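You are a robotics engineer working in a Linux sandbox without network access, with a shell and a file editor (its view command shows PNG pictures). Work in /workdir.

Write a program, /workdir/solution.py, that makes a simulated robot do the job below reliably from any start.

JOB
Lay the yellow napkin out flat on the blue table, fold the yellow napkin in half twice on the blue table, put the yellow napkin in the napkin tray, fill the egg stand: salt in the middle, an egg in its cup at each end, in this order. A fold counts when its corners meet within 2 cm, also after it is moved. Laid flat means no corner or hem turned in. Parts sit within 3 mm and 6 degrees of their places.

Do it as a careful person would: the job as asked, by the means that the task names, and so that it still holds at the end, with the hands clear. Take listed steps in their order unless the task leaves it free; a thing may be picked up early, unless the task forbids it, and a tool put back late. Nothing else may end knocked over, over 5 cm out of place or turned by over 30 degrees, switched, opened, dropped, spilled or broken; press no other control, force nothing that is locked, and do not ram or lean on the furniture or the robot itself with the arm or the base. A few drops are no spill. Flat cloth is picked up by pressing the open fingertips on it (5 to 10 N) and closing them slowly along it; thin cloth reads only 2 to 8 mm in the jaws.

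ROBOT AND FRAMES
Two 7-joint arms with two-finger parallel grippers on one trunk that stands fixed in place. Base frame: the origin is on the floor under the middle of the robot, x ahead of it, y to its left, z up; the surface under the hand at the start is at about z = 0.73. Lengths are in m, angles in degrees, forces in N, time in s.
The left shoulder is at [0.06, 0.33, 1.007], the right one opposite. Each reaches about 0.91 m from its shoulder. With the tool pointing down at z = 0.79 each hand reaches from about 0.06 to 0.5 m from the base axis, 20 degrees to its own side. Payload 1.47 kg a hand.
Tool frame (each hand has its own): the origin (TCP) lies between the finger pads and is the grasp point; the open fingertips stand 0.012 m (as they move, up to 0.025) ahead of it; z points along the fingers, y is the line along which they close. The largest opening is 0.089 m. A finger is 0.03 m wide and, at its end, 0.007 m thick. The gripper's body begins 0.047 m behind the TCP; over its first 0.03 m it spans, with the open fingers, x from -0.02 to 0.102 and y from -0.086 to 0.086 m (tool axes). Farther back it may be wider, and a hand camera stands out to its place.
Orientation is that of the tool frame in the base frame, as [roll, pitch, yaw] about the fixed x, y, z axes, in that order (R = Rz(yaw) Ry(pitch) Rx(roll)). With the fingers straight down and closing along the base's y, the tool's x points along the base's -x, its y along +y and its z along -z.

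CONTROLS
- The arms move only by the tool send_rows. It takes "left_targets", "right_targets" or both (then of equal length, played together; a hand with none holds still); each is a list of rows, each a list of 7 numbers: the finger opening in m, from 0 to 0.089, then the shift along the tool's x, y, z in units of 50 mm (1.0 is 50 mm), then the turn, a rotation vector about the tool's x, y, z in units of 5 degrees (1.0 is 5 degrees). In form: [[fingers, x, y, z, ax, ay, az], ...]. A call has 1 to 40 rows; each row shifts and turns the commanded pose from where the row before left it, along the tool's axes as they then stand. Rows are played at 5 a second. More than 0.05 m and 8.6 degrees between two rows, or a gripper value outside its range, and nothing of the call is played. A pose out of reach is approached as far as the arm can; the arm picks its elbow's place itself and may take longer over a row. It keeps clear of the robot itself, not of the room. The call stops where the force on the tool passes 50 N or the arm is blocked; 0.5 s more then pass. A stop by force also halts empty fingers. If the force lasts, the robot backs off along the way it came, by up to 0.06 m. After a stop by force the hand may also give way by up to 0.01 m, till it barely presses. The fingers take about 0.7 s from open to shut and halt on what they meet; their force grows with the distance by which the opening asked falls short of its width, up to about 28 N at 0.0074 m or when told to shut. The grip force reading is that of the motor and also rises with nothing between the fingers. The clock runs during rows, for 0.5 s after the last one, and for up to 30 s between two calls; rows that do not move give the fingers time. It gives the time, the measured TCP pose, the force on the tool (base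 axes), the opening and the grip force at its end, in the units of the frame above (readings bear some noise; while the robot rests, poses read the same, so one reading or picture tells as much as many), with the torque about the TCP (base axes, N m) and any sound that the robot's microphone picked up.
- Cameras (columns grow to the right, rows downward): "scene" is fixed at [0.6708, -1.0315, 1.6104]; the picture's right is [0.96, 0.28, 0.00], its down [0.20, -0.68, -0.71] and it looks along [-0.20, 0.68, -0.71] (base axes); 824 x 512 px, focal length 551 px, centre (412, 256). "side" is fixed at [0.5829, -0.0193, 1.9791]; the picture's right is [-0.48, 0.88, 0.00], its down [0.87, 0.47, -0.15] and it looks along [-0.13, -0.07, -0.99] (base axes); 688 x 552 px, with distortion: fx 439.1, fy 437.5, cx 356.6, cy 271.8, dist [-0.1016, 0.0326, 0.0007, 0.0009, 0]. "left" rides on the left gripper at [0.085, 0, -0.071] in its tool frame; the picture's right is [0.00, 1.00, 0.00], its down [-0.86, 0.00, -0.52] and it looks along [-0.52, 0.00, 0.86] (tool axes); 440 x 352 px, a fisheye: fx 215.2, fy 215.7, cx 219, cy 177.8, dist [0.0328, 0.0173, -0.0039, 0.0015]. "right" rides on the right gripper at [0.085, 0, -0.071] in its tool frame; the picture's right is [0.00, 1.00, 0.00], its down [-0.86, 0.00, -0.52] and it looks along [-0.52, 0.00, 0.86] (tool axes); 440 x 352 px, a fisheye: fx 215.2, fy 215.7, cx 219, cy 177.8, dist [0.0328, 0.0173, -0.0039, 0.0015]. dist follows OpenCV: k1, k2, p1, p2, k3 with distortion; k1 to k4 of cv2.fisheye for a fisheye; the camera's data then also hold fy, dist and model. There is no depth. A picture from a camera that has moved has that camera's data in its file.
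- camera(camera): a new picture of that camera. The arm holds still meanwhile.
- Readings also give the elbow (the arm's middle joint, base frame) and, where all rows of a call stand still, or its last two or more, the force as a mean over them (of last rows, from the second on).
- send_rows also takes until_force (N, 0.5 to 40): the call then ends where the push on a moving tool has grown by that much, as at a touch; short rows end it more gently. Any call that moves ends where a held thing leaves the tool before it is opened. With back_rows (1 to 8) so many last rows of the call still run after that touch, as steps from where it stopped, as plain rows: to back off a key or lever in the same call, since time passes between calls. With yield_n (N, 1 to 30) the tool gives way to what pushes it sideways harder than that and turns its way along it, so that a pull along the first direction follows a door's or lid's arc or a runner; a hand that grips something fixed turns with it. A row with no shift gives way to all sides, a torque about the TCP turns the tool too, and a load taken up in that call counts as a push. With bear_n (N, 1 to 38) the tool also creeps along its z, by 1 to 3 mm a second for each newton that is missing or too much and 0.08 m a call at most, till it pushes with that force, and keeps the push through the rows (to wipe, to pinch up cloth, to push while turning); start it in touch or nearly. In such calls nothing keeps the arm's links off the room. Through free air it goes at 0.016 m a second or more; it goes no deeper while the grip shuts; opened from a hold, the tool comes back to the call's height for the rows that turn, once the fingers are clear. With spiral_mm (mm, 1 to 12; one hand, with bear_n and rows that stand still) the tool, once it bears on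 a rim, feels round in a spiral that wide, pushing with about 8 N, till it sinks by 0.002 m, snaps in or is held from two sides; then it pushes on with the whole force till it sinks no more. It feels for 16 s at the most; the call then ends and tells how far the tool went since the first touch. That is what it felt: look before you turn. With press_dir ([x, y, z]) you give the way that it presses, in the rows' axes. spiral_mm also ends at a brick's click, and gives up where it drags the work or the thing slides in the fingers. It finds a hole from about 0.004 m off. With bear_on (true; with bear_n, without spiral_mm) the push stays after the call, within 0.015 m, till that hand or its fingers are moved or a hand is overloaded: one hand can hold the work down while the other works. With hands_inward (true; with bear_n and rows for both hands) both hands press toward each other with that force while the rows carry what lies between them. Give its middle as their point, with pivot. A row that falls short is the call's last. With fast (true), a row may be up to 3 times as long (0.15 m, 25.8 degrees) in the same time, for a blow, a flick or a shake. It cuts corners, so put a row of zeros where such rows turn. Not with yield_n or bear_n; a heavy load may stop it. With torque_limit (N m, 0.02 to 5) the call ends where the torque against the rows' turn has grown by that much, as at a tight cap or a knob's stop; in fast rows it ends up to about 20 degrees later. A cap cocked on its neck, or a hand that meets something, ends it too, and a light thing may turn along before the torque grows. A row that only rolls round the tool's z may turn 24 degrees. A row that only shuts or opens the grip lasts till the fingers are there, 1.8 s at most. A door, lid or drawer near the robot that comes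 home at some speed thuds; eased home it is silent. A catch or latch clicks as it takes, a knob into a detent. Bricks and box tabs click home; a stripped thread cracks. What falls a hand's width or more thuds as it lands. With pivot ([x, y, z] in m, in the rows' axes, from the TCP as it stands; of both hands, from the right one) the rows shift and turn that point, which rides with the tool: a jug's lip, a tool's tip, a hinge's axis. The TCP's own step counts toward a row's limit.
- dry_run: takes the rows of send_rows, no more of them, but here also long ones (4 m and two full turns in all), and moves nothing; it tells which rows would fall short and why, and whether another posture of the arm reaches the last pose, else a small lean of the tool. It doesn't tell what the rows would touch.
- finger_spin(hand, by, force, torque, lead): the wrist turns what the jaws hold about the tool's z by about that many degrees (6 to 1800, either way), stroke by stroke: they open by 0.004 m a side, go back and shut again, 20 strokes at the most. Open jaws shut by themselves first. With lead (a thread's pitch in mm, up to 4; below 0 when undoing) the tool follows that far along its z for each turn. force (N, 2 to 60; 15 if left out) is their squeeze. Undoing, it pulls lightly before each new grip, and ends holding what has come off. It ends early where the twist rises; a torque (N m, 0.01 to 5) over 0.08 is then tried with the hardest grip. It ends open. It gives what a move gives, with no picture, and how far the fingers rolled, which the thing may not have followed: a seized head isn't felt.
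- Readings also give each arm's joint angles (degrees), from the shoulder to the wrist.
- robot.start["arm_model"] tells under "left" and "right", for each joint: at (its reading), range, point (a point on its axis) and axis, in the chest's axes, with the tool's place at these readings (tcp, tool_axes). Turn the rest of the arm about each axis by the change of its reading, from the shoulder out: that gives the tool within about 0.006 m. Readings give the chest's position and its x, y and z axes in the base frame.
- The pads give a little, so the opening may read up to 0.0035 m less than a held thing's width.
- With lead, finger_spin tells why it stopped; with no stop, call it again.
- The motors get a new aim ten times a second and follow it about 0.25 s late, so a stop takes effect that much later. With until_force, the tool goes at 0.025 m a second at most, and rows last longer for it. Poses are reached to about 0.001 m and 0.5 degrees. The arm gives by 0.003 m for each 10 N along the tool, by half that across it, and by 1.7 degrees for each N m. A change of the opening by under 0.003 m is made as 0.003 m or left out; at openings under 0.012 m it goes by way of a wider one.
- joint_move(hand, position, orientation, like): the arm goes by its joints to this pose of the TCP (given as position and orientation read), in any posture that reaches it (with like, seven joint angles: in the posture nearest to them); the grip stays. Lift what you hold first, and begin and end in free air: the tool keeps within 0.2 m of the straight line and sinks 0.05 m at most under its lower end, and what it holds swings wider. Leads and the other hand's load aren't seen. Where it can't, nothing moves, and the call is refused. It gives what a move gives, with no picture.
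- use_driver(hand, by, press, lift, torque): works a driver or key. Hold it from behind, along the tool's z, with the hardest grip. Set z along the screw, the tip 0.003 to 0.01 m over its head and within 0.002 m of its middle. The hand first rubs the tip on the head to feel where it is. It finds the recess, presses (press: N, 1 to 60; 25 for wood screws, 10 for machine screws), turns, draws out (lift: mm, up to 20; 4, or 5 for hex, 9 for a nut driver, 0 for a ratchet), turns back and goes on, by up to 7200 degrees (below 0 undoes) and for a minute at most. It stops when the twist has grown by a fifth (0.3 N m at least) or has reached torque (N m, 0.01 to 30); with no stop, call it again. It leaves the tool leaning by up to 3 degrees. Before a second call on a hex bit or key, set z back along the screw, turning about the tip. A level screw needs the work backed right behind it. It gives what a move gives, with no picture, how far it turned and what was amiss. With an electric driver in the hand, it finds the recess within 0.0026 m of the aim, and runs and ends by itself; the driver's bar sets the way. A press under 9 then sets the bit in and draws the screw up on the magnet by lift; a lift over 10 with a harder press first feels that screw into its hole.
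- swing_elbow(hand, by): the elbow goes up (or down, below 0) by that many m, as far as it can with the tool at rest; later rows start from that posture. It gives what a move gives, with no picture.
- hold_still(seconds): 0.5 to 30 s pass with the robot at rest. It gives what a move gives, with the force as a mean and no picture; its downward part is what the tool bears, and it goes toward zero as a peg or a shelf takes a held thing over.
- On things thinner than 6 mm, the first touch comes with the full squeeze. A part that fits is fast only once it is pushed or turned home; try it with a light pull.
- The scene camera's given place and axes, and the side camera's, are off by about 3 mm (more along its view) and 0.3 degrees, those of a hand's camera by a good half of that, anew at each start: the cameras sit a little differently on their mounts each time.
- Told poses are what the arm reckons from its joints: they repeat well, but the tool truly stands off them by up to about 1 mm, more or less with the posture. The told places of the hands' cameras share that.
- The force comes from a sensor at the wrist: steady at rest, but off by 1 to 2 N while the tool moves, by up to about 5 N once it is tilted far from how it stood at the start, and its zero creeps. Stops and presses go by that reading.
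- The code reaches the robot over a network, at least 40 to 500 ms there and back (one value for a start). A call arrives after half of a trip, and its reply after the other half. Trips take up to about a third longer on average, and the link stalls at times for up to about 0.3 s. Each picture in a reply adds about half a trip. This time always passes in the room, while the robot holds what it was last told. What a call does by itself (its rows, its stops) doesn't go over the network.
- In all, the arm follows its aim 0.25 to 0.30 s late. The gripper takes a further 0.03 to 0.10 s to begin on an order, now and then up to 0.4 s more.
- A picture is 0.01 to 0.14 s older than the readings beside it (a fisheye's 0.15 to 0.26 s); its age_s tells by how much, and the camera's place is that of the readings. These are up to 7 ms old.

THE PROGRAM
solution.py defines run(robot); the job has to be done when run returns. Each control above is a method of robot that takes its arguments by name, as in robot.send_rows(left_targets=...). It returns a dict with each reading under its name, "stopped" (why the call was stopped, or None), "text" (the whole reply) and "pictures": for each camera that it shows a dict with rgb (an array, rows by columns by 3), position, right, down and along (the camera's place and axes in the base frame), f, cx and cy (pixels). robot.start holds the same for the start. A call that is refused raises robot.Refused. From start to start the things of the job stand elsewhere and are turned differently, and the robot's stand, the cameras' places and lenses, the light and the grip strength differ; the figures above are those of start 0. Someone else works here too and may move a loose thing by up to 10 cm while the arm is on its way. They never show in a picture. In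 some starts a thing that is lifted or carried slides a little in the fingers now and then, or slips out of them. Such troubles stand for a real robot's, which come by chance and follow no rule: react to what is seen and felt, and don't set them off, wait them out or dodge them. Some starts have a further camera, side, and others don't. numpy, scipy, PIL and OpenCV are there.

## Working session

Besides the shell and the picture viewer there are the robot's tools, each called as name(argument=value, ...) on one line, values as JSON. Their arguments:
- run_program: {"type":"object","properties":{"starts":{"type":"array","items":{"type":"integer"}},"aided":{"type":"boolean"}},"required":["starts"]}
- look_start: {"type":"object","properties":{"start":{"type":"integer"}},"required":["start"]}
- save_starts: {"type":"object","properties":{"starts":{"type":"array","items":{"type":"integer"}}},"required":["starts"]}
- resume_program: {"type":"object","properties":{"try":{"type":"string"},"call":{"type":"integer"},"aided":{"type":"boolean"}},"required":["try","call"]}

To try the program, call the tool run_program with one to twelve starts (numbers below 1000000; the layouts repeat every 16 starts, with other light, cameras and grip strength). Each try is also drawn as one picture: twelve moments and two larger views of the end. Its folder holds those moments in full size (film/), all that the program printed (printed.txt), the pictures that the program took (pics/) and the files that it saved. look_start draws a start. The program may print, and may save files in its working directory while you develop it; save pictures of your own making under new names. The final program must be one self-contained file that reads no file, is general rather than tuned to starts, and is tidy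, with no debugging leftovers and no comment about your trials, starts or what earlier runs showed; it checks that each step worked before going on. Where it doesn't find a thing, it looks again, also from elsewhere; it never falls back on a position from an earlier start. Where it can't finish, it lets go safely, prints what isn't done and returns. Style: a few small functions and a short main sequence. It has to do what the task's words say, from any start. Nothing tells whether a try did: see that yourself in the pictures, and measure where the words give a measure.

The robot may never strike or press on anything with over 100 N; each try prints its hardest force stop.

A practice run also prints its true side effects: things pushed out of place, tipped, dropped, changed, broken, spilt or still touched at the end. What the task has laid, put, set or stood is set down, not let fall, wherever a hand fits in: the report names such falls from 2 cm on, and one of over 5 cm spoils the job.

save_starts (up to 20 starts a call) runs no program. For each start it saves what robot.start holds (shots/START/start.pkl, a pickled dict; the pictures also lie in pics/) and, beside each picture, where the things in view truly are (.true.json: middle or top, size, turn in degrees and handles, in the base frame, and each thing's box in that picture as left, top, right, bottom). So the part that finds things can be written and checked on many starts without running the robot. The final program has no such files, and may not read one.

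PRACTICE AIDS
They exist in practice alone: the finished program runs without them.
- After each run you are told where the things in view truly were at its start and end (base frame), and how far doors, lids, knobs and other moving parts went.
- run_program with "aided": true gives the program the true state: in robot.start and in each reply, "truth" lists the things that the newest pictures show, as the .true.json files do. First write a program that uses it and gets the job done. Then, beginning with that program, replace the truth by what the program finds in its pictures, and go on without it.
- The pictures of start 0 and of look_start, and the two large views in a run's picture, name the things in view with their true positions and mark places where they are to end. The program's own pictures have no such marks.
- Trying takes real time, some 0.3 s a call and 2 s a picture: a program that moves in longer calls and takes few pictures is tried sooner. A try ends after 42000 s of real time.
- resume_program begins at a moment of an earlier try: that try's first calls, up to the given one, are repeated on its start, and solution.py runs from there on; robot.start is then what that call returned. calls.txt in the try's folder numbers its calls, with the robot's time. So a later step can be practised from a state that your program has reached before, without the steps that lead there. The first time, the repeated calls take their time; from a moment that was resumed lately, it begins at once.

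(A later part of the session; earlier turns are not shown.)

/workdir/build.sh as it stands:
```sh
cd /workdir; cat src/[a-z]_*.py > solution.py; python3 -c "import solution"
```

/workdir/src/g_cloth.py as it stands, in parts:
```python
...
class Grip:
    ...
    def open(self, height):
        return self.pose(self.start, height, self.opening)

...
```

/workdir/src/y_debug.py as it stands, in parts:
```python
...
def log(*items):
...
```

run_program(starts=[176,178,179,180,182,184,185,187,188,189,190,191], aided=true)

```text
start 176: the program ran to its end; ended at 695 s after 439 calls; force stops 0; side effects: none; picture: runs/060_start176/film.png
truly, at the start (base frame, m): yellow napkin middle [0.49, -0.239, 0.754], its own corners [[0.557, -0.243, 0.731], [0.499, -0.328, 0.733], [0.45, -0.306, 0.731], [0.51, -0.154, 0.731]], 19% lying open; blue table top [0.551, -0.215, 0.73], turned -90.0 degrees; tray top [0.43, -0.536, 0.736], turned -84.0 degrees; egg cup middle [0.474, 0.206, 0.753], turned -118.0 degrees; boiled egg middle [0.346, 0.148, 0.762], turned -98.0 degrees; egg cup middle [0.442, -0.053, 0.753], turned 177.0 degrees; boiled egg middle [0.454, 0.088, 0.758], turned -89.0 degrees; salt shaker middle [0.361, -0.059, 0.76], turned 162.0 degrees; egg stand middle [0.565, 0.12, 0.74], turned -90.0 degrees; pulp egg holder middle [0.341, 0.111, 0.74], turned -98.0 degrees; napkin tray middle [0.43, -0.536, 0.744], turned -84.0 degrees
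truly, at the end (base frame, m): yellow napkin middle [0.408, -0.189, 0.734], its own corners [[0.321, -0.132, 0.731], [0.32, -0.123, 0.731], [0.343, -0.099, 0.743], [0.334, -0.121, 0.731]], 27% lying open; blue table top [0.551, -0.215, 0.73], turned -90.0 degrees; tray top [0.43, -0.537, 0.736], turned -84.0 degrees; egg cup middle [0.474, 0.206, 0.753], turned -118.0 degrees; boiled egg middle [0.346, 0.148, 0.762], turned -98.0 degrees; egg cup middle [0.664, 0.058, 0.753], turned 176.0 degrees; boiled egg middle [0.454, 0.088, 0.758], turned -89.0 degrees; salt shaker middle [0.374, 0.239, 0.76], turned 117.0 degrees; pulp egg holder middle [0.341, 0.111, 0.74], turned -98.0 degrees; napkin tray middle [0.43, -0.537, 0.744], turned -84.0 degrees; egg stand middle [0.565, 0.12, 0.74], turned -90.0 degrees
truly, parts that move: radio volume knob turns from 0 (shut) to 270 (open) degrees: 0 at the start, 0 to 0 on the way, 0 at the end; terrace window handle turns from 0 (shut) to 90 (open) degrees: 0 at the start, 0 to 0 on the way, 0 at the end; radio tuning knob turns from 0 (shut) to 270 (open) degrees: 0 at the start, 0 to 0 on the way, 0 at the end; coaster drawer slides from 0 (shut) to 328 (open) mm: 0 at the start, 0 to 0 on the way, 0 at the end

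start 178: the program ran to its end; ended at 672 s after 400 calls; force stops 0; side effects: none; picture: runs/060_start178/film.png
truly, at the start (base frame, m): yellow napkin middle [0.553, -0.116, 0.75], its own corners [[0.618, -0.109, 0.731], [0.605, -0.201, 0.731], [0.535, -0.185, 0.731], [0.562, -0.022, 0.731]], 18% lying open; blue table top [0.601, -0.115, 0.73], turned -90.0 degrees; tray top [0.604, -0.388, 0.736], turned -91.0 degrees; egg cup middle [0.508, 0.334, 0.753], turned 92.0 degrees; boiled egg middle [0.319, 0.29, 0.758], turned 144.0 degrees; egg cup middle [0.511, 0.165, 0.753], turned 174.0 degrees; boiled egg middle [0.382, -0.007, 0.758], turned -58.0 degrees; salt shaker middle [0.348, 0.071, 0.76], turned -87.0 degrees; pulp egg holder middle [0.4, 0.22, 0.74], turned -90.0 degrees; egg stand middle [0.615, 0.22, 0.74], turned -90.0 degrees; napkin tray middle [0.604, -0.388, 0.744], turned -91.0 degrees
truly, at the end (base frame, m): yellow napkin middle [0.528, -0.053, 0.733], its own corners [[0.64, -0.235, 0.754], [0.639, 0.082, 0.739], [0.397, 0.143, 0.735], [0.355, -0.181, 0.739]], 87% lying open; blue table top [0.601, -0.115, 0.73], turned -90.0 degrees; tray top [0.604, -0.388, 0.736], turned -91.0 degrees; egg cup middle [0.508, 0.334, 0.753], turned 92.0 degrees; boiled egg middle [0.319, 0.29, 0.758], turned 144.0 degrees; egg cup middle [0.511, 0.165, 0.753], turned 174.0 degrees; boiled egg middle [0.398, 0.184, 0.762], turned -58.0 degrees; salt shaker middle [0.491, 0.25, 0.76], turned -86.0 degrees; pulp egg holder middle [0.4, 0.22, 0.74], turned -90.0 degrees; egg stand middle [0.615, 0.22, 0.74], turned -90.0 degrees
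truly, parts that move: terrace window handle turns from 0 (shut) to 90 (open) degrees: 0 at the start, 0 to 0 on the way, 0 at the end; radio tuning knob turns from 0 (shut) to 270 (open) degrees: 0 at the start, 0 to 0 on the way, 0 at the end; radio volume knob turns from 0 (shut) to 270 (open) degrees: 0 at the start, 0 to 0 on the way, 0 at the end; coaster drawer slides from 0 (shut) to 328 (open) mm: 0 at the start, 0 to 0 on the way, 0 at the end

start 179: the program ran to its end; ended at 622 s after 357 calls; force stops 0; side effects: none; picture: runs/060_start179/film.png
truly, at the start (base frame, m): yellow napkin middle [0.527, -0.235, 0.749], its own corners [[0.6, -0.24, 0.731], [0.586, -0.324, 0.734], [0.511, -0.295, 0.731], [0.529, -0.136, 0.731]], 23% lying open; blue table top [0.601, -0.215, 0.73], turned -90.0 degrees; tray top [0.605, -0.518, 0.736], turned -95.0 degrees; egg cup middle [0.522, 0.104, 0.753], turned -3.0 degrees; boiled egg middle [0.345, 0.152, 0.758], turned 54.0 degrees; egg cup middle [0.594, -0.033, 0.753], turned 9.0 degrees; boiled egg middle [0.422, -0.063, 0.758], turned -116.0 degrees; salt shaker middle [0.435, 0.258, 0.76], turned 151.0 degrees; egg stand middle [0.615, 0.12, 0.74], turned -90.0 degrees; pulp egg holder middle [0.4, 0.12, 0.74], turned -90.0 degrees; napkin tray middle [0.605, -0.518, 0.744], turned -95.0 degrees; radio tuning knob middle [0.649, 0.531, 0.956], turned to 0.0 degrees (shut 0.0, open 270.0); radio volume knob middle [0.649, 0.578, 0.956], turned to 0.0 degrees (shut 0.0, open 270.0); coaster drawer middle [0.51, 0.575, 0.775], slid to 0.0 (shut 0.0, open 0.328)
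truly, at the end (base frame, m): yellow napkin middle [0.508, -0.177, 0.733], its own corners [[0.353, -0.061, 0.748], [0.346, -0.336, 0.735], [0.668, -0.335, 0.743], [0.664, -0.031, 0.743]], 86% lying open; blue table top [0.601, -0.215, 0.73], turned -90.0 degrees; tray top [0.605, -0.518, 0.736], turned -95.0 degrees; egg cup middle [0.522, 0.104, 0.753], turned -3.0 degrees; boiled egg middle [0.345, 0.152, 0.758], turned 54.0 degrees; egg cup middle [0.358, 0.237, 0.753], turned -21.0 degrees; boiled egg middle [0.49, 0.183, 0.75], turned 51.0 degrees; salt shaker middle [0.435, 0.258, 0.76], turned 151.0 degrees; pulp egg holder middle [0.4, 0.12, 0.74], turned -90.0 degrees; egg stand middle [0.615, 0.12, 0.74], turned -90.0 degrees
truly, parts that move: radio tuning knob turns from 0 (shut) to 270 (open) degrees: 0 at the start, 0 to 0 on the way, 0 at the end; radio volume knob turns from 0 (shut) to 270 (open) degrees: 0 at the start, 0 to 0 on the way, 0 at the end; coaster drawer slides from 0 (shut) to 328 (open) mm: 0 at the start, 0 to 0 on the way, 0 at the end
The folding is broken off: the napkin does not lie flat

start 180: the program ran to its end; ended at 665 s after 373 calls; force stops 0; side effects: none; picture: runs/060_start180/film.png
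truly, at the start (base frame, m): yellow napkin middle [0.632, -0.195, 0.751], its own corners [[0.671, -0.238, 0.731], [0.616, -0.306, 0.732], [0.579, -0.185, 0.731], [0.68, -0.11, 0.731]], 18% lying open; blue table top [0.701, -0.165, 0.73], turned -90.0 degrees; tray top [0.714, -0.423, 0.736], turned -76.0 degrees; egg cup middle [0.56, 0.301, 0.753], turned -84.0 degrees; boiled egg middle [0.482, 0.296, 0.758], turned -25.0 degrees; egg cup middle [0.555, 0.047, 0.753], turned -51.0 degrees; boiled egg middle [0.476, -0.036, 0.758], turned 89.0 degrees; salt shaker middle [0.631, 0.272, 0.76], turned -178.0 degrees; pulp egg holder middle [0.5, 0.17, 0.74], turned -90.0 degrees; egg stand middle [0.715, 0.17, 0.74], turned -90.0 degrees
truly, at the end (base frame, m): yellow napkin middle [0.622, -0.118, 0.732], its own corners [[0.78, -0.289, 0.735], [0.784, 0.027, 0.741], [0.462, 0.052, 0.741], [0.449, -0.27, 0.731]], 97% lying open; blue table top [0.701, -0.165, 0.73], turned -90.0 degrees; tray top [0.716, -0.429, 0.736], turned -78.0 degrees; egg cup middle [0.56, 0.301, 0.753], turned -84.0 degrees; boiled egg middle [0.482, 0.296, 0.758], turned -25.0 degrees; egg cup middle [0.596, 0.145, 0.753], turned -50.0 degrees; boiled egg middle [0.503, 0.131, 0.762], turned 89.0 degrees; salt shaker middle [0.631, 0.272, 0.76], turned -178.0 degrees; pulp egg holder middle [0.501, 0.168, 0.74], turned -89.0 degrees
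truly, parts that move: terrace window handle turns from 0 (shut) to 90 (open) degrees: 0 at the start, 0 to 0 on the way, 0 at the end; radio tuning knob turns from 0 (shut) to 270 (open) degrees: 0 at the start, 0 to 0 on the way, 0 at the end; radio volume knob turns from 0 (shut) to 270 (open) degrees: 0 at the start, 0 to 0 on the way, 0 at the end; coaster drawer slides from 0 (shut) to 328 (open) mm: 0 at the start, 0 to 0 on the way, 0 at the end

start 182: the program ran to its end; ended at 665 s after 417 calls; force stops 0; side effects: none; picture: runs/060_start182/film.png
truly, at the start (base frame, m): yellow napkin middle [0.556, -0.181, 0.75], its own corners [[0.624, -0.173, 0.731], [0.601, -0.263, 0.732], [0.532, -0.254, 0.731], [0.546, -0.066, 0.731]], 20% lying open; blue table top [0.651, -0.165, 0.73], turned -90.0 degrees; tray top [0.561, -0.405, 0.736], turned -103.0 degrees; egg cup middle [0.574, 0.233, 0.753], turned 139.0 degrees; boiled egg middle [0.41, 0.282, 0.758], turned 96.0 degrees; egg cup middle [0.478, -0.049, 0.753], turned -149.0 degrees; boiled egg middle [0.414, 0.047, 0.758], turned 69.0 degrees; salt shaker middle [0.477, 0.06, 0.76], turned 47.0 degrees; pulp egg holder middle [0.45, 0.17, 0.74], turned -90.0 degrees; egg stand middle [0.665, 0.17, 0.74], turned -90.0 degrees; napkin tray middle [0.561, -0.405, 0.744], turned -103.0 degrees
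truly, at the end (base frame, m): yellow napkin middle [0.604, -0.11, 0.731], its own corners [[0.746, -0.298, 0.731], [0.416, -0.24, 0.731], [0.465, 0.082, 0.731], [0.79, 0.023, 0.731]], 98% lying open; blue table top [0.651, -0.165, 0.73], turned -90.0 degrees; tray top [0.561, -0.405, 0.736], turned -103.0 degrees; egg cup middle [0.574, 0.233, 0.753], turned 139.0 degrees; boiled egg middle [0.41, 0.282, 0.758], turned 96.0 degrees; egg cup middle [0.508, 0.289, 0.753], turned 165.0 degrees; boiled egg middle [0.452, 0.132, 0.762], turned 39.0 degrees; salt shaker middle [0.547, 0.156, 0.76], turned 31.0 degrees; pulp egg holder middle [0.451, 0.17, 0.74], turned -89.0 degrees; egg stand middle [0.665, 0.17, 0.74], turned -90.0 degrees; napkin tray middle [0.561, -0.405, 0.744], turned -103.0 degrees
truly, parts that move: terrace window handle turns from 0 (shut) to 90 (open) degrees: 0 at the start, 0 to 0 on the way, 0 at the end; radio tuning knob turns from 0 (shut) to 270 (open) degrees: 0 at the start, 0 to 0 on the way, 0 at the end; radio volume knob turns from 0 (shut) to 270 (open) degrees: 0 at the start, 0 to 0 on the way, 0 at the end; coaster drawer slides from 0 (shut) to 328 (open) mm: 0 at the start, 0 to 0 on the way, 0 at the end

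start 184: the program ran to its end; ended at 687 s after 442 calls; force stops 0; side effects: none; picture: runs/060_start184/film.png
truly, at the start (base frame, m): yellow napkin middle [0.485, -0.098, 0.751], its own corners [[0.549, -0.125, 0.731], [0.49, -0.2, 0.731], [0.411, -0.129, 0.733], [0.476, 0.02, 0.731]], 19% lying open; blue table top [0.551, -0.065, 0.73], turned -90.0 degrees; tray top [0.56, -0.363, 0.736], turned -90.0 degrees; egg cup middle [0.475, 0.34, 0.753], turned 97.0 degrees; boiled egg middle [0.403, 0.39, 0.758], turned -10.0 degrees; egg cup middle [0.381, 0.051, 0.753], turned 180.0 degrees; boiled egg middle [0.289, 0.247, 0.758], turned -166.0 degrees; salt shaker middle [0.434, 0.254, 0.76], turned -173.0 degrees; pulp egg holder middle [0.35, 0.27, 0.74], turned -90.0 degrees; egg stand middle [0.565, 0.27, 0.74], turned -90.0 degrees; napkin tray middle [0.56, -0.363, 0.744], turned -90.0 degrees
truly, at the end (base frame, m): yellow napkin middle [0.572, -0.002, 0.734], its own corners [[0.366, -0.093, 0.731], [0.517, 0.17, 0.731], [0.711, 0.092, 0.761], [0.613, -0.183, 0.732]], 74% lying open; blue table top [0.551, -0.065, 0.73], turned -90.0 degrees; tray top [0.56, -0.363, 0.736], turned -90.0 degrees; egg cup middle [0.475, 0.34, 0.753], turned 97.0 degrees; boiled egg middle [0.403, 0.39, 0.758], turned -10.0 degrees; egg cup middle [0.666, 0.219, 0.753], turned 179.0 degrees; boiled egg middle [0.289, 0.247, 0.758], turned -166.0 degrees; salt shaker middle [0.434, 0.254, 0.76], turned -173.0 degrees; pulp egg holder middle [0.35, 0.27, 0.74], turned -90.0 degrees; egg stand middle [0.565, 0.27, 0.74], turned -90.0 degrees
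truly, parts that move: terrace window handle turns from 0 (shut) to 90 (open) degrees: 0 at the start, 0 to 0 on the way, 0 at the end; radio tuning knob turns from 0 (shut) to 270 (open) degrees: 0 at the start, 0 to 0 on the way, 0 at the end; radio volume knob turns from 0 (shut) to 270 (open) degrees: 0 at the start, 0 to 0 on the way, 0 at the end; coaster drawer slides from 0 (shut) to 328 (open) mm: 0 at the start, 0 to 0 on the way, 0 at the end

start 185: the program ran to its end; ended at 712 s after 414 calls; force stops 0; side effects: none; picture: runs/060_start185/film.png
truly, at the start (base frame, m): yellow napkin middle [0.486, -0.138, 0.75], its own corners [[0.554, -0.137, 0.731], [0.532, -0.216, 0.733], [0.44, -0.202, 0.731], [0.505, -0.026, 0.731]], 22% lying open; blue table top [0.601, -0.115, 0.73], turned -90.0 degrees; tray top [0.574, -0.366, 0.736], turned -89.0 degrees; egg cup middle [0.488, 0.297, 0.753], turned 72.0 degrees; boiled egg middle [0.393, 0.354, 0.758], turned -148.0 degrees; egg cup middle [0.494, 0.21, 0.753], turned -99.0 degrees; boiled egg middle [0.383, 0.188, 0.762], turned -90.0 degrees; salt shaker middle [0.476, 0.026, 0.76], turned 126.0 degrees; napkin tray middle [0.574, -0.366, 0.744], turned -89.0 degrees; pulp egg holder middle [0.383, 0.225, 0.74], turned -90.0 degrees; egg stand middle [0.615, 0.22, 0.74], turned -90.0 degrees
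truly, at the end (base frame, m): yellow napkin middle [0.448, -0.062, 0.735], its own corners [[0.378, 0.03, 0.744], [0.378, 0.014, 0.739], [0.368, 0.014, 0.743], [0.37, -0.012, 0.742]], 26% lying open; blue table top [0.601, -0.115, 0.73], turned -90.0 degrees; tray top [0.574, -0.366, 0.736], turned -89.0 degrees; egg cup middle [0.488, 0.297, 0.753], turned 72.0 degrees; boiled egg middle [0.393, 0.354, 0.758], turned -148.0 degrees; egg cup middle [0.494, 0.21, 0.753], turned -99.0 degrees; boiled egg middle [0.383, 0.188, 0.762], turned -90.0 degrees; salt shaker middle [0.54, 0.338, 0.76], turned 66.0 degrees; pulp egg holder middle [0.383, 0.225, 0.74], turned -90.0 degrees; napkin tray middle [0.574, -0.366, 0.744], turned -89.0 degrees; egg stand middle [0.615, 0.22, 0.74], turned -90.0 degrees
truly, parts that move: terrace window handle turns from 0 (shut) to 90 (open) degrees: 0 at the start, 0 to 0 on the way, 0 at the end; radio tuning knob turns from 0 (shut) to 270 (open) degrees: 0 at the start, 0 to 0 on the way, 0 at the end; radio volume knob turns from 0 (shut) to 270 (open) degrees: 0 at the start, 0 to 0 on the way, 0 at the end; coaster drawer slides from 0 (shut) to 328 (open) mm: 0 at the start, 0 to 0 on the way, 0 at the end

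start 187: the program ran to its end; ended at 716 s after 469 calls; force stops 0; side effects: none; picture: runs/060_start187/film.png
truly, at the start (base frame, m): yellow napkin middle [0.586, -0.097, 0.75], its own corners [[0.643, -0.094, 0.731], [0.609, -0.175, 0.731], [0.544, -0.145, 0.731], [0.567, 0.007, 0.731]], 20% lying open; blue table top [0.651, -0.065, 0.73], turned -90.0 degrees; tray top [0.579, -0.402, 0.736], turned -88.0 degrees; egg cup middle [0.463, 0.395, 0.753], turned 86.0 degrees; boiled egg middle [0.392, 0.281, 0.758], turned 26.0 degrees; egg cup middle [0.656, 0.126, 0.753], turned -5.0 degrees; boiled egg middle [0.475, 0.134, 0.758], turned -78.0 degrees; salt shaker middle [0.571, 0.206, 0.76], turned -23.0 degrees; pulp egg holder middle [0.45, 0.27, 0.74], turned -90.0 degrees; egg stand middle [0.665, 0.27, 0.74], turned -90.0 degrees; napkin tray middle [0.579, -0.402, 0.744], turned -88.0 degrees
truly, at the end (base frame, m): yellow napkin middle [0.503, -0.037, 0.734], its own corners [[0.437, 0.054, 0.736], [0.434, 0.024, 0.735], [0.434, 0.05, 0.734], [0.449, 0.075, 0.731]], 29% lying open; blue table top [0.651, -0.065, 0.73], turned -90.0 degrees; tray top [0.579, -0.402, 0.736], turned -88.0 degrees; egg cup middle [0.463, 0.395, 0.753], turned 86.0 degrees; boiled egg middle [0.392, 0.281, 0.758], turned 26.0 degrees; egg cup middle [0.568, 0.289, 0.753], turned 26.0 degrees; boiled egg middle [0.451, 0.232, 0.762], turned -79.0 degrees; salt shaker middle [0.571, 0.206, 0.76], turned -23.0 degrees; pulp egg holder middle [0.45, 0.27, 0.74], turned -90.0 degrees; egg stand middle [0.665, 0.27, 0.74], turned -90.0 degrees
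truly, parts that move: terrace window handle turns from 0 (shut) to 90 (open) degrees: 0 at the start, 0 to 0 on the way, 0 at the end; radio tuning knob turns from 0 (shut) to 270 (open) degrees: 0 at the start, 0 to 0 on the way, 0 at the end; radio volume knob turns from 0 (shut) to 270 (open) degrees: 0 at the start, 0 to 0 on the way, 0 at the end; coaster drawer slides from 0 (shut) to 328 (open) mm: 0 at the start, 0 to 0 on the way, 0 at the end

start 188: the program ran to its end; ended at 722 s after 435 calls; force stops 0; side effects: none; picture: runs/060_start188/film.png
truly, at the start (base frame, m): yellow napkin middle [0.696, -0.058, 0.748], its own corners [[0.765, -0.05, 0.731], [0.751, -0.138, 0.738], [0.677, -0.128, 0.738], [0.694, 0.047, 0.731]], 20% lying open; tray top [0.678, -0.331, 0.736], turned -109.0 degrees; egg cup middle [0.597, 0.397, 0.753], turned 177.0 degrees; boiled egg middle [0.516, 0.381, 0.758], turned -133.0 degrees; egg cup middle [0.755, 0.12, 0.753], turned 128.0 degrees; boiled egg middle [0.442, 0.225, 0.758], turned -25.0 degrees; salt shaker middle [0.603, 0.241, 0.76], turned 26.0 degrees; pulp egg holder middle [0.5, 0.27, 0.74], turned -90.0 degrees; egg stand middle [0.715, 0.27, 0.74], turned -90.0 degrees
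truly, at the end (base frame, m): yellow napkin middle [0.55, 0.0, 0.732], its own corners [[0.401, 0.078, 0.71], [0.701, 0.044, 0.732], [0.709, 0.048, 0.74], [0.396, 0.086, 0.708]], 46% lying open; blue table top [0.701, -0.065, 0.73], turned -90.0 degrees; tray top [0.678, -0.331, 0.736], turned -109.0 degrees; egg cup middle [0.597, 0.397, 0.753], turned 177.0 degrees; boiled egg middle [0.516, 0.381, 0.758], turned -133.0 degrees; egg cup middle [0.625, 0.32, 0.753], turned 128.0 degrees; boiled egg middle [0.498, 0.233, 0.762], turned -84.0 degrees; salt shaker middle [0.603, 0.241, 0.76], turned 26.0 degrees; pulp egg holder middle [0.5, 0.27, 0.74], turned -90.0 degrees
truly, parts that move: radio tuning knob turns from 0 (shut) to 270 (open) degrees: 0 at the start, 0 to 0 on the way, 0 at the end; radio volume knob turns from 0 (shut) to 270 (open) degrees: 0 at the start, 0 to 0 on the way, 0 at the end; coaster drawer slides from 0 (shut) to 328 (open) mm: 0 at the start, 0 to 0 on the way, 0 at the end

start 189: the program ran to its end; ended at 668 s after 348 calls; force stops 0; side effects: none; picture: runs/060_start189/film.png
truly, at the start (base frame, m): yellow napkin middle [0.632, -0.211, 0.75], its own corners [[0.666, -0.26, 0.731], [0.593, -0.302, 0.73], [0.58, -0.207, 0.731], [0.685, -0.146, 0.731]], 18% lying open; blue table top [0.651, -0.215, 0.73], turned -90.0 degrees; tray top [0.689, -0.506, 0.736], turned -79.0 degrees; egg cup middle [0.542, 0.233, 0.753], turned -166.0 degrees; boiled egg middle [0.45, 0.157, 0.762], turned -90.0 degrees; egg cup middle [0.583, 0.006, 0.753], turned -171.0 degrees; boiled egg middle [0.483, -0.074, 0.758], turned 115.0 degrees; salt shaker middle [0.417, -0.091, 0.76], turned 143.0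 degrees; egg stand middle [0.665, 0.12, 0.74], turned -90.0 degrees; pulp egg holder middle [0.45, 0.12, 0.74], turned -90.0 degrees; radio tuning knob middle [0.699, 0.531, 0.956], turned to 0.0 degrees (shut 0.0, open 270.0); radio volume knob middle [0.699, 0.578, 0.956], turned to 0.0 degrees (shut 0.0, open 270.0); coaster drawer middle [0.56, 0.575, 0.775], slid to 0.0 (shut 0.0, open 0.328); radio middle [0.75, 0.63, 0.996], turned -90.0 degrees
truly, at the end (base frame, m): yellow napkin middle [0.555, -0.147, 0.731], its own corners [[0.39, 0.024, 0.731], [0.721, 0.018, 0.736], [0.718, -0.311, 0.731], [0.398, -0.308, 0.746]], 98% lying open; blue table top [0.651, -0.215, 0.73], turned -90.0 degrees; tray top [0.689, -0.506, 0.736], turned -79.0 degrees; egg cup middle [0.542, 0.233, 0.753], turned -166.0 degrees; boiled egg middle [0.451, 0.156, 0.762], turned -88.0 degrees; egg cup middle [0.57, 0.086, 0.753], turned 159.0 degrees; boiled egg middle [0.455, 0.083, 0.762], turned 71.0 degrees; salt shaker middle [0.41, 0.235, 0.76], turned 98.0 degrees; pulp egg holder middle [0.453, 0.119, 0.74], turned -88.0 degrees; egg stand middle [0.665, 0.12, 0.74], turned -90.0 degrees
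truly, parts that move: radio tuning knob turns from 0 (shut) to 270 (open) degrees: 0 at the start, 0 to 0 on the way, 0 at the end; radio volume knob turns from 0 (shut) to 270 (open) degrees: 0 at the start, 0 to 0 on the way, 0 at the end; coaster drawer slides from 0 (shut) to 328 (open) mm: 0 at the start, 0 to 0 on the way, 0 at the end; terrace window handle turns from 0 (shut) to 90 (open) degrees: 0 at the start, 0 to 0 on the way, 0 at the end

start 190: the program ran to its end; ended at 563 s after 374 calls; force stops 0; side effects: none; picture: runs/060_start190/film.png
truly, at the start (base frame, m): yellow napkin middle [0.603, -0.031, 0.75], its own corners [[0.679, -0.026, 0.731], [0.649, -0.123, 0.732], [0.597, -0.094, 0.731], [0.6, 0.096, 0.736]], 23% lying open; blue table top [0.651, -0.065, 0.73], turned -90.0 degrees; tray top [0.648, -0.396, 0.736], turned -66.0 degrees; egg cup middle [0.545, 0.346, 0.753], turned 40.0 degrees; boiled egg middle [0.435, 0.302, 0.762], turned -79.0 degrees; egg cup middle [0.546, 0.266, 0.753], turned 180.0 degrees; boiled egg middle [0.449, 0.229, 0.762], turned -79.0 degrees; salt shaker middle [0.412, 0.097, 0.76], turned 104.0 degrees; pulp egg holder middle [0.442, 0.266, 0.74], turned -79.0 degrees; egg stand middle [0.665, 0.27, 0.74], turned -90.0 degrees; napkin tray middle [0.648, -0.396, 0.744], turned -66.0 degrees
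truly, at the end (base frame, m): yellow napkin middle [0.49, -0.072, 0.737], its own corners [[0.416, 0.057, 0.736], [0.542, -0.143, 0.781], [0.369, -0.08, 0.735], [0.403, 0.019, 0.731]], 33% lying open; blue table top [0.651, -0.065, 0.73], turned -90.0 degrees; tray top [0.648, -0.396, 0.736], turned -66.0 degrees; egg cup middle [0.545, 0.346, 0.753], turned 40.0 degrees; boiled egg middle [0.435, 0.302, 0.762], turned -79.0 degrees; egg cup middle [0.546, 0.266, 0.753], turned 180.0 degrees; boiled egg middle [0.449, 0.229, 0.762], turned -79.0 degrees; salt shaker middle [0.416, 0.388, 0.76], turned 60.0 degrees; pulp egg holder middle [0.442, 0.266, 0.74], turned -79.0 degrees; egg stand middle [0.665, 0.27, 0.74], turned -90.0 degrees
truly, parts that move: terrace window handle turns from 0 (shut) to 90 (open) degrees: 0 at the start, 0 to 0 on the way, 0 at the end; radio tuning knob turns from 0 (shut) to 270 (open) degrees: 0 at the start, 0 to 0 on the way, 0 at the end; radio volume knob turns from 0 (shut) to 270 (open) degrees: 0 at the start, 0 to 0 on the way, 0 at the end; coaster drawer slides from 0 (shut) to 328 (open) mm: 0 at the start, 0 to 0 on the way, 0 at the end

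start 191: the program ran to its end; ended at 596 s after 360 calls; force stops 0; side effects: none; picture: runs/060_start191/film.png
truly, at the start (base frame, m): yellow napkin middle [0.637, -0.146, 0.753], its own corners [[0.696, -0.152, 0.731], [0.639, -0.25, 0.731], [0.569, -0.184, 0.731], [0.654, -0.028, 0.731]], 17% lying open; blue table top [0.651, -0.165, 0.73], turned -90.0 degrees; tray top [0.654, -0.475, 0.736], turned -124.0 degrees; egg cup middle [0.565, 0.18, 0.753], turned -57.0 degrees; boiled egg middle [0.455, 0.262, 0.758], turned 104.0 degrees; egg cup middle [0.595, 0.029, 0.753], turned -93.0 degrees; boiled egg middle [0.465, 0.129, 0.762], turned -76.0 degrees; salt shaker middle [0.451, -0.056, 0.76], turned -99.0 degrees; pulp egg holder middle [0.456, 0.165, 0.74], turned -76.0 degrees; egg stand middle [0.665, 0.17, 0.74], turned -90.0 degrees; napkin tray middle [0.654, -0.475, 0.744], turned -124.0 degrees; radio tuning knob middle [0.699, 0.581, 0.956], turned to 0.0 degrees (shut 0.0, open 270.0)
truly, at the end (base frame, m): yellow napkin middle [0.496, -0.115, 0.734], its own corners [[0.424, -0.025, 0.743], [0.421, -0.026, 0.734], [0.422, -0.033, 0.735], [0.42, -0.045, 0.731]], 26% lying open; blue table top [0.651, -0.165, 0.73], turned -90.0 degrees; tray top [0.654, -0.475, 0.736], turned -124.0 degrees; egg cup middle [0.565, 0.18, 0.753], turned -57.0 degrees; boiled egg middle [0.455, 0.262, 0.758], turned 104.0 degrees; egg cup middle [0.568, 0.27, 0.753], turned -60.0 degrees; boiled egg middle [0.465, 0.129, 0.762], turned -76.0 degrees; salt shaker middle [0.518, 0.23, 0.76], turned -54.0 degrees; pulp egg holder middle [0.456, 0.165, 0.74], turned -76.0 degrees; napkin tray middle [0.654, -0.475, 0.744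], turned -124.0 degrees; egg stand middle [0.665, 0.17, 0.74], turned -90.0 degrees
truly, parts that move: radio tuning knob turns from 0 (shut) to 270 (open) degrees: 0 at the start, 0 to 0 on the way, 0 at the end; radio volume knob turns from 0 (shut) to 270 (open) degrees: 0 at the start, 0 to 0 on the way, 0 at the end; coaster drawer slides from 0 (shut) to 328 (open) mm: 0 at the start, 0 to 0 on the way, 0 at the end
```

```bash
cd /workdir; sh build.sh; cat dev/sum.py | head -50; python3 dev/sum.py 060 | cut -c1-200
```

```text
import re,glob,ast,sys,numpy as np
for d in sorted(glob.glob('runs/%s_start*'%sys.argv[1])):
    out=[]
    for l in open(d+'/log.txt').read().split('\n'):
        w=l.split()
        if len(w)<2: continue
        t=int(float(w[0])) if re.match(r'[\d.]+$',w[0]) else 0
        if w[1]=='BAR': out.append('b' if 'whole' not in l else 'W')
        if w[1]=='SMOOTH': out.append('s')
        if w[1]=='LOST': out.append('L')
        if w[1]=='UNFOLD': out.append('u')
        if w[1]=='SLIDE': out.append('>')
        if w[1]=='OVERHANG': out.append('o')
        if w[1]=='FOLD': out.append('F' if 'lane' in l else 'G%d'%(float(w[3])*1000))
        if w[1]=='HALF': out.append(' H%d '%(float(w[2])*1000))
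        if w[1]=='QUARTER': out.append(' Q%d'%(float(w[2])*1000))
        if w[1]=='TRUTH' and w[2]=='close': out.append('=%s'%w[4])
        if w[1]=='FLAW': out.append(' f%d@%d\n      '%(float(w[2])*1000,t))
        if w[1]=='TRUTH' and w[2] in('stowed','end'): out.append(' %s:%s'%(w[2],w[4]))
        if w[1]=='WALLS': out.append(' wall:%s'%w[2])
        if w[1] in('SHORT','STOP') and 'changed by as much' not in l: out.append('!')
    print(d[-3:],' ',''.join(out))
176   bbWsWsWs>F H8 >oG80 Q19=43 f27@441
      bubbssF H17 >oG80 Q22=41 f33@694
       end:41
178   bbbssF H8 >oG80 Q9=38 f14@336
      bubbbbWssWsWsbW! end:450
179   bbF H5 >oG80!!G80 Q19=39 f19@289
      bubbbbbbbWWW Q151 f151@621
       end:441
180   bbWsWsssWsWF H11 >oG80 Q24=38 f24@481
      bubbbsb end:466
182   bbWssF H11 >oG80 Q5=25 f5@341
      buWWbbssbssssWsWs end:473
184   bbWbsF H10 >oG80 Q12=33 f12@286
      bubWWs>F H9 >oG80 Q3=25 f9@541
      buWWWb end:393
185   bbbssWsss>F H8 >oG80 Q35 f35@414
      bLbbssWss>F H13 >oG80 Q7=43 f12@710
       end:43
187   bubbbbbbb>F H10 >oG80 Q16=46 f16@459
      bubbbssF H9 >oG80 Q36 f36@715
       end:53
188   bbbbsWssbsbssssbbbbWsb!bssF H14 >o end:317
189   bbbWbWWbssWssbssWsWWss end:469
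190   bbWsWF H8 >oG80 Q9=24 f9@313
      buWsWs>F H11 >oG80G80 Q67 f67@561
       end:241
191   bbWWsF H7 >oG80 Q20=46 f27@361
      bubWsF H6 >oG80 Q13=24 f17@594
       end:24
```

```bash
cd /workdir; cat > dev/curl60.py <<'E'
import sys,re,ast,glob,numpy as np
def own(l): return np.array(ast.literal_eval(re.search(r'own=(\[\[.*?\]\])',l).group(1)))
def order(c):
    m=c[:,:2].mean(0); a=np.degrees(np.arctan2(c[:,1]-m[1],c[:,0]-m[0]))
    return c[[np.argmin(np.abs((a-t+180)%360-180)) for t in (135,-135,-45,45)]]
for d in sorted(sum([glob.glob('runs/%s_start*'%a) for a in sys.argv[1:]],[])):
    L=open(d+'/log.txt').read().split('\n')
    for i,l in enumerate(L):
        if ' CURL ' in l:
            c=order(own(L[i+1])); p=re.search(r'curl (\[.*\]) (\S+)',L[i-1])
            print(d[-3:],l.split()[0].rjust(6),'est%3.0f'%(float(l.split()[-1])*1000),'z',np.round((c[:,2]-.731)*1000).astype(int),' '.join(map(str,ast.literal_eval(p.group(1))[:22])),p.group(2))
        if 'FOLD out' in l and 'lane' in l: print('      fold z',np.round((order(own(L[i+1]))[:,2]-.731)*1000).astype(int))
        if 'TRUTH close' in l: print('      -> ',l.split()[4])
E
python3 dev/curl60.py 060
```

```text
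176  258.3 est  5 z [ 0  0 11  0] 4 5 5 0 0 0 0 0 0 0 0 0 0 0 0 0 0 0 0 0 0 1 0.000
176  312.5 est  1 z [ 7  0 12  0] 2 2 1 1 1 1 2 2 2 2 1 1 1 1 1 1 1 1 1 1 2 2 0.001
      fold z [ 7  0 12  0]
      ->  43
176  582.9 est  0 z [0 0 5 9] 3 1 1 1 1 1 1 1 1 0 1 1 1 1 1 1 1 1 1 1 1 1 0.001
      fold z [0 0 5 9]
      ->  41
178  224.4 est  3 z [ 0  3 11 13] 5 4 4 3 3 2 2 2 1 1 2 2 2 2 2 2 1 1 1 1 1 1 0.001
      fold z [ 0  3 11 13]
      ->  38
178  541.9 est 12 z [3 8 4 6] 0 0 1 5 12 12 12 13 13 15 16 14 11 10 8 7 6 5 5 5 5 5 0.005
179  160.0 est  1 z [ 0  0 14 10] 0 0 0 0 0 0 0 0 0 1 1 0 0 0 0 0 0 0 0 0 0 0 0.000
      fold z [ 0  0 14 10]
      ->  39
180  329.9 est  6 z [ 0  0 15  0] 1 1 0 0 0 0 1 2 2 2 2 2 4 5 5 4 3 3 3 3 4 5 -0.001
180  364.8 est  4 z [ 0  7 12 12] 4 4 4 3 3 2 2 1 1 0 0 0 0 0 0 1 1 2 2 2 2 2 0.000
      fold z [ 0  7 12 12]
      ->  38
182  241.8 est  2 z [1 3 2 0] 5 5 4 4 4 4 3 3 3 3 3 3 3 3 3 3 3 3 3 3 3 3 0.003
      fold z [1 3 2 0]
      ->  25
182  621.5 est  6 z [11  9 15  0] 4 8 10 10 10 9 9 9 9 8 8 8 9 9 8 8 8 8 8 8 8 7 0.003
184  183.9 est  1 z [ 0  0 17 17] 2 2 2 1 1 1 1 1 1 1 1 1 2 2 2 2 3 3 3 3 3 3 0.001
      fold z [ 0  0 17 17]
      ->  33
184  426.6 est  2 z [ 0  0 10 11] 1 1 1 1 1 1 1 1 1 1 1 1 3 3 3 3 3 3 4 4 4 5 0.001
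      fold z [ 0  0 12 11]
      ->  25
185  217.5 est  7 z [ 0  9  0 14] 2 3 4 8 9 8 8 8 8 8 8 8 7 6 6 5 5 5 4 3 3 3 0.002
185  279.8 est  4 z [ 0  8  0 12] 5 5 5 5 5 5 5 4 3 3 3 3 2 2 2 1 1 2 3 3 3 3 0.001
      fold z [ 0  9  0 12]
185  567.2 est  3 z [ 2  5  0 12] 2 4 4 4 4 4 3 3 3 3 1 1 1 1 2 2 3 3 4 4 5 6 0.001
      fold z [ 2  5  0 12]
      ->  43
187  342.0 est  4 z [3 0 4 8] 0 -1 -1 3 3 4 4 5 5 6 6 6 6 6 5 5 5 5 4 3 3 3 0.002
      fold z [3 0 4 8]
      ->  46
187  621.2 est  3 z [ 0  0  6 12] -1 2 2 2 2 3 4 4 5 5 5 5 5 5 4 4 4 4 2 2 3 3 0.002
      fold z [ 0  0  6 12]
188  375.9 est 11 z [ 0 13  7  0] 1 9 13 14 14 12 10 9 10 10 10 9 8 8 7 7 6 6 6 6 5 5 0.004
188  653.0 est  0 z [0 0 8 0] 3 3 3 3 3 3 3 3 3 3 3 3 3 3 3 3 3 3 4 5 5 5 0.003
      fold z [0 0 8 0]
189  475.5 est 16 z [0 9 0 0] 0 3 7 7 8 8 6 6 6 7 9 11 13 18 19 19 19 19 19 19 19 19 0.005
189  564.2 est  6 z [0 7 0 8] 6 7 7 8 8 7 6 4 3 3 3 2 2 2 2 2 2 2 2 2 3 3 0.002
190  207.3 est  4 z [0 6 4 5] 0 0 5 5 5 3 3 2 2 2 1 1 1 1 1 1 1 1 1 2 2 2 0.001
      fold z [0 6 4 5]
      ->  24
190  394.6 est  8 z [ 6 11 16 16] 8 9 10 11 10 8 8 8 8 9 9 9 9 9 10 10 10 10 10 10 10 10 0.004
190  429.2 est  4 z [ 9  5 15 13] 0 0 5 5 5 5 5 4 4 4 5 5 5 7 7 7 6 5 4 4 4 4 0.002
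      fold z [ 9  4 15 12]
191  249.6 est  1 z [0 0 0 0] 0 0 0 -1 -1 -1 -1 -1 -1 -1 -1 -1 -1 -1 -1 -1 -1 -1 -1 -1 -1 -1 -0.001
      fold z [0 0 0 0]
      ->  46
191  479.4 est  3 z [11  6  9 11] 0 4 4 4 4 5 5 5 5 5 5 6 6 6 6 6 6 6 8 8 8 8 0.005
      fold z [11  6  9 11]
      ->  24
```

```bash
cd /workdir; cat dev/chain3.py; python3 dev/chain3.py 060; echo; python3 dev/chain3.py 058
```

```text
import sys,re,ast,glob,numpy as np
def own(l): return np.array(ast.literal_eval(re.search(r'own=(\[\[.*?\]\])',l).group(1)))*1000
def U(v): return v/np.linalg.norm(v)
F=lambda v:''.join('%4.0f'%x for x in v); out=[]
for d in sorted(sum([glob.glob('runs/%s_start*'%a) for a in sys.argv[1:]],[])):
    L=open(d+'/log.txt').read().split('\n')
    fs=[i for i,l in enumerate(L) if 'FOLD out' in l and 'lane' in l]
    for n,(f,g) in enumerate(zip(fs,fs[1:]+[len(L)])):
        al=lambda key:[i for i in range(f,g) if key in L[i]]
        if len(al('TRUTH released'))!=2: continue
        B=own(L[al('TRUTH before')[0]]); H=own(L[al('TRUTH hung')[0]]); R1,R2=(own(L[i]) for i in al('TRUTH released'))
        if np.ptp(R2[:,0])>70 or np.ptp(R2[:,1])>70: continue
        o=np.argsort(-H[:,2]); (NL,NR),(FL,FR)=(sorted(p,key=lambda j:-H[j,1]) for p in (o[:2],o[2:])); ids=[NL,NR,FL,FR]
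        u=U((R1[NL]+R1[FL]-R1[NR]-R1[FR])[:2]); w=np.array([-u[1],u[0]]); r1=[(R1[NR]-R1[FR])[:2]@w,(R1[NR]-R1[FR])[:2]@u]
        D=np.linalg.norm(R2[ids][:,None]-R2[ids],axis=-1); a,b=np.unravel_index(D.argmax(),D.shape); N=['NL','NR','FL','FR']
        fl=[float(L[i].split()[2])*1000 for i in al(' FLAW ')]; q=[float(L[i].split()[2])*1000 for i in al(' QUARTER ')]
        out.append((D.max(),'%s %3s %d z'%(d[5:8],d.split('start')[1],n)+F(B[ids,2]-731)+' | R'+F(r1)+' | rel. to FL: '+' '.join(N[k]+F(R2[ids[k]]-R2[FL]) for k in (0,1,3))+' | %3.0f %s-%s'%(D.max(),N[a],N[b])+' misfit'+F(q[:1])+' flaw'+F(fl[:1])))
for _,s in sorted(out): print(s)
060 191 1 z  11   6  11   9 | R   0  -2 | rel. to FL: NL  -2 -12  -4 NR   2   8   8 FR  -1   7  -1 |  24 NL-NR misfit  13 flaw  17
060 190 0 z   0   6   5   4 | R   3  -9 | rel. to FL: NL  12  14  10 NR  10  21   6 FR  13   2  13 |  24 NR-FL misfit   9 flaw   9
060 184 1 z   0   0  11  12 | R   2  -3 | rel. to FL: NL  14   1  -1 NR  -7   0   1 FR  11 -14  -8 |  25 NR-FR misfit   3 flaw   9
060 182 0 z   1   3   0   2 | R  15   7 | rel. to FL: NL  13  18   6 NR  -3   8   6 FR  10  -7   2 |  25 NL-FR misfit   5 flaw   5
060 184 0 z   0   0  17  17 | R   7  -2 | rel. to FL: NL   3   7   8 NR  -6   2  -1 FR   9 -24  -1 |  33 NL-FR misfit  12 flaw  12
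060 178 0 z   0   3  13  11 | R  13  -4 | rel. to FL: NL   7  25   4 NR   4  25   6 FR  14 -11   1 |  38 NR-FR misfit   9 flaw  14
060 180 0 z   0   7  12  12 | R  10  -3 | rel. to FL: NL  17  30  -2 NR  12  36   3 FR  12  21  -3 |  38 NR-FL misfit  24 flaw  24
060 179 0 z   0   0  10  14 | R  11  -3 | rel. to FL: NL  11  29   5 NR   7  38  -1 FR   4  16  -1 |  39 NR-FL misfit  19 flaw  19
060 176 1 z   0   0   9   5 | R  -1  -3 | rel. to FL: NL   9  22  12 NR -14  -2   0 FR -13 -11   0 |  41 NL-FR misfit  22 flaw  33
060 176 0 z   7   0   0  12 | R  11  -0 | rel. to FL: NL  12  15  -1 NR  -5  -6  -1 FR  -5 -24  -1 |  43 NL-FR misfit  19 flaw  27
060 185 1 z   2   5  12   0 | R  24   8 | rel. to FL: NL  10   0  -4 NR  10  16   1 FR   2 -26  -1 |  43 NR-FR misfit   7 flaw  12
060 187 0 z   3   0   8   4 | R  16   1 | rel. to FL: NL  11  44  -8 NR -10  37  -3 FR  -7  24   4 |  46 NL-FL misfit  16 flaw  16
060 191 0 z   0   0   0   0 | R  -5  -5 | rel. to FL: NL  10  45   6 NR  -2  32   2 FR   0  44   5 |  46 NL-FL misfit  20 flaw  27
060 187 1 z   0   0  12   6 | R   7  11 | rel. to FL: NL   3  30   1 NR  15  51  -4 FR   0  26  -1 |  53 NR-FL misfit  36 flaw  36
060 185 0 z   0   9  12   0 | R  18  16 | rel. to FL: NL   8  30   6 NR  31  51   4 FR   8  20   7 |  60 NR-FL misfit  35 flaw  35

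058 144 0 z   9   0   0   0 | R  -3   7 | rel. to FL: NL   5   8   0 NR  -1   1   2 FR  -3   7   0 |   9 NL-NR misfit  16 flaw  21
058 156 2 z   0   0   2   0 | R -18  -1 | rel. to FL: NL   2   4   0 NR   0   6   8 FR  -1   8   7 |  11 FL-FR misfit   4 flaw   7
058 155 0 z   0   0   0   5 | R  -8  -2 | rel. to FL: NL   3   8   0 NR  -6   3   5 FR  -6  10   0 |  12 FL-FR misfit  14 flaw  19
058 148 0 z   4   0   0   0 | R  -9   5 | rel. to FL: NL   1   2   0 NR   2   1  12 FR  -1   4  11 |  12 NR-FL misfit   5 flaw  10
058 149 0 z   0   0  12  10 | R  -6  -1 | rel. to FL: NL   0   4   0 NR  -8  -7  -1 FR  -8  -5  -2 |  14 NL-NR misfit   9 flaw  15
058 145 0 z   2   0  13   4 | R -10   1 | rel. to FL: NL  -1   6  -1 NR   0   5  13 FR  -4   9  11 |  15 FL-FR misfit  12 flaw  17
058 157 0 z   0   0  10  11 | R  -3   7 | rel. to FL: NL  12   6   3 NR   2   8   4 FR  -3  11  -1 |  16 NL-FR misfit  12 flaw  18
058 155 3 z  10   2  18   1 | R -15  -2 | rel. to FL: NL  -4 -11  -9 NR -13  -6   3 FR -15  -4   3 |  18 NL-FR misfit   9 flaw  17
058 145 1 z   0   0  14  18 | R -13   2 | rel. to FL: NL   5   6   2 NR  -6 -10   6 FR  -7  -5  -2 |  20 NL-NR misfit  10 flaw  24
058 151 0 z   4   0   4  12 | R   3   4 | rel. to FL: NL  14  -2  -3 NR   3   6   0 FR  -4   7   0 |  20 NL-FR misfit   8 flaw   8
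058 147 1 z  12   4  10  11 | R  11   9 | rel. to FL: NL   7   1  -4 NR   1  -4   6 FR  15 -15  -5 |  22 FL-FR misfit   5 flaw  10
058 152 2 z   8   6   1   5 | R -23   8 | rel. to FL: NL   6   5  -2 NR   4 -16   7 FR  -5   4   3 |  23 NL-NR misfit   9 flaw  23
058 159 0 z   3   6   8   6 | R  -6   5 | rel. to FL: NL   5   2  -5 NR   9   1   7 FR -10   7  -5 |  23 NR-FR misfit  23 flaw  33
058 144 1 z   1   5   0  12 | R -12   5 | rel. to FL: NL   1   3   0 NR -12  -8   9 FR  14  -2   8 |  27 NR-FR misfit  13 flaw  16
058 145 2 z   0   0   0   0 | R   6  -5 | rel. to FL: NL   5 -22   1 NR   1   9  11 FR   2   4  11 |  33 NL-NR misfit   8 flaw  16
058 157 1 z   8  13   9   6 | R -25  10 | rel. to FL: NL   0 -22  -6 NR   4 -15   9 FR   0  10   2 |  33 NL-FR misfit  14 flaw  23
058 156 0 z   3   0   0   9 | R -19   5 | rel. to FL: NL  15  10   0 NR  -7 -11  14 FR  -9   1  13 |  33 NL-NR misfit   9 flaw  26
058 154 2 z   0   6  14   9 | R  -3   1 | rel. to FL: NL  -1 -20  -4 NR   7   8  14 FR  10  -1  -2 |  34 NL-NR misfit  16 flaw  16
058 155 2 z   0   0   2   0 | R -18  -1 | rel. to FL: NL  19  -8   0 NR -15 -12   5 FR -12   2   3 |  35 NL-NR misfit   9 flaw  18
058 152 3 z   0   0   5   6 | R -23   2 | rel. to FL: NL  10  12   3 NR   5 -24   4 FR   1   6   0 |  36 NL-NR misfit   9 flaw  27
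058 155 1 z   7  19   8   0 | R   2  22 | rel. to FL: NL   4  26  -4 NR  22  19  23 FR  -1  26   4 |  37 NR-FL misfit  24 flaw  30
058 159 3 z   2   0   9  15 | R -21  12 | rel. to FL: NL   2  11 -10 NR   5 -27  -2 FR  -9   5   2 |  39 NL-NR misfit  14 flaw  28
058 154 0 z   0   3   0   0 | R -13  14 | rel. to FL: NL  23  31  10 NR  20   0   7 FR  20  25   8 |  40 NL-FL misfit  27 flaw  32
058 156 1 z  11   0   4   9 | R   2   0 | rel. to FL: NL  11  29   0 NR  23  35  16 FR  20  28   6 |  45 NR-FL misfit  30 flaw1000
058 152 1 z  10   6  18   8 | R -42  12 | rel. to FL: NL   0 -17 -10 NR -14 -47   0 FR -21  -5  -7 |  49 NR-FL misfit  17 flaw  23
```

```bash
cd /workdir; grep -v "changed by as much" runs/060_start191/log.txt | awk '$1>245 && $1<365' | grep -E "TRUTH|corners|tips|FOLD|stretched|HALF|SLIDE|OVERH|over " | cut -c1-230
```

```text
 249.6 TRUTH curl apart 467 own=[[0.41, 0.071, 0.731], [0.734, 0.068, 0.731], [0.74, -0.259, 0.731], [0.412, -0.261, 0.731]] top=0.74 open=0.98
 252.3 corners [0.4111, 0.0698] [0.4128, -0.2607] expected [[0.4072, 0.0672], [0.4124, -0.2644]]
 252.3 FOLD out 0.040 lane [0.3725, -0.115] 0 span 0.295
 252.3 TRUTH before apart 467 own=[[0.41, 0.071, 0.731], [0.734, 0.068, 0.731], [0.74, -0.259, 0.731], [0.412, -0.261, 0.731]] top=0.74 open=0.98
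 264.9 TRUTH hung apart 447 own=[[0.333, 0.05, 1.045], [0.32, 0.045, 0.744], [0.305, -0.278, 0.742], [0.332, -0.278, 1.045]] top=1.058 open=0.1
 266.6 stretched 0.300 [0.002, 0.002]
 271.1 corners [0.4321, 0.0489] [0.4234, -0.2723] expected [[0.4025, 0.0532], [0.4025, -0.2832]]
 271.1 TRUTH early apart 385 own=[[0.58, 0.052, 0.867], [0.437, 0.05, 0.738], [0.431, -0.274, 0.749], [0.58, -0.283, 0.867]] top=0.879 open=0.54
 274.0 corners [0.4329, 0.0484] [0.428, -0.2725] expected [[0.4321, 0.0489], [0.4234, -0.2723]]
 274.0 TRUTH look apart 351 own=[[0.507, 0.052, 0.832], [0.437, 0.05, 0.738], [0.431, -0.274, 0.749], [0.498, -0.283, 0.832]] top=0.845 open=0.47
 276.9 tips [[0.4551, 0.0362, 0.7479], [0.4502, -0.2641, 0.7486]] [0.002, 0.002]
 280.7 TRUTH released apart 333 own=[[0.419, 0.052, 0.731], [0.436, 0.05, 0.738], [0.423, -0.276, 0.742], [0.428, -0.281, 0.739]] top=0.753 open=0.48
 283.3 HALF 0.007 [0.3369, 0.1556, 0.3392, 0.1587] [0.004, 0.0018, 0.0035, 0.0019]
 283.3 SLIDE -85 [0.0659, -0.002]
 298.2 TRUTH slid apart 333 own=[[0.723, -0.013, 0.731], [0.723, -0.037, 0.738], [0.397, -0.049, 0.738], [0.393, -0.055, 0.735]] top=0.749 open=0.48
 301.0 over [-0.0257, -0.039]
 301.0 OVERHANG -4.759 [0.3715, -0.115] [[0.3972, -0.0467], [0.4105, -0.2066], [0.7434, -0.1802], [0.7301, -0.0204]]
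 313.0 TRUTH slid apart 328 own=[[0.671, -0.036, 0.731], [0.668, -0.059, 0.738], [0.345, -0.039, 0.719], [0.344, -0.051, 0.713]] top=0.745 open=0.48
 315.3 over [0.0303, 0.0352]
 319.3 FOLD out 0.080 {'left': 48, 'right': 55} [0.3525, -0.1242] span 0.072
 319.3 TRUTH before apart 328 own=[[0.671, -0.036, 0.731], [0.668, -0.059, 0.738], [0.345, -0.039, 0.719], [0.344, -0.051, 0.713]] top=0.745 open=0.48
 331.1 TRUTH shut apart 326 own=[[0.671, -0.036, 0.731], [0.668, -0.059, 0.738], [0.354, -0.052, 0.768], [0.347, -0.064, 0.76]] top=0.771 open=0.46
 337.2 TRUTH hung apart 328 own=[[0.328, -0.043, 0.754], [0.294, -0.063, 0.756], [0.311, -0.053, 1.081], [0.302, -0.065, 1.078]] top=1.084 open=0.08
 343.5 corners [0.4262, -0.0242] [0.4202, -0.1907] expected [[0.4025, -0.051], [0.4025, -0.1825]]
 343.5 TRUTH look apart 111 own=[[0.439, -0.029, 0.744], [0.431, -0.059, 0.731], [0.484, -0.053, 0.828], [0.478, -0.065, 0.82]] top=0.831 open=0.27
 346.4 tips [[0.4309, -0.0652, 0.7454], [0.4289, -0.1293, 0.7459]] [0.002, 0.002]
 350.2 TRUTH released apart 46 own=[[0.44, -0.013, 0.736], [0.43, -0.058, 0.73], [0.43, -0.014, 0.735], [0.428, -0.026, 0.732]] top=0.757 open=0.28
 361.7 TRUTH close apart 46 own=[[0.44, -0.013, 0.736], [0.43, -0.058, 0.73], [0.43, -0.014, 0.735], [0.428, -0.026, 0.732]] top=0.757 open=0.28
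```

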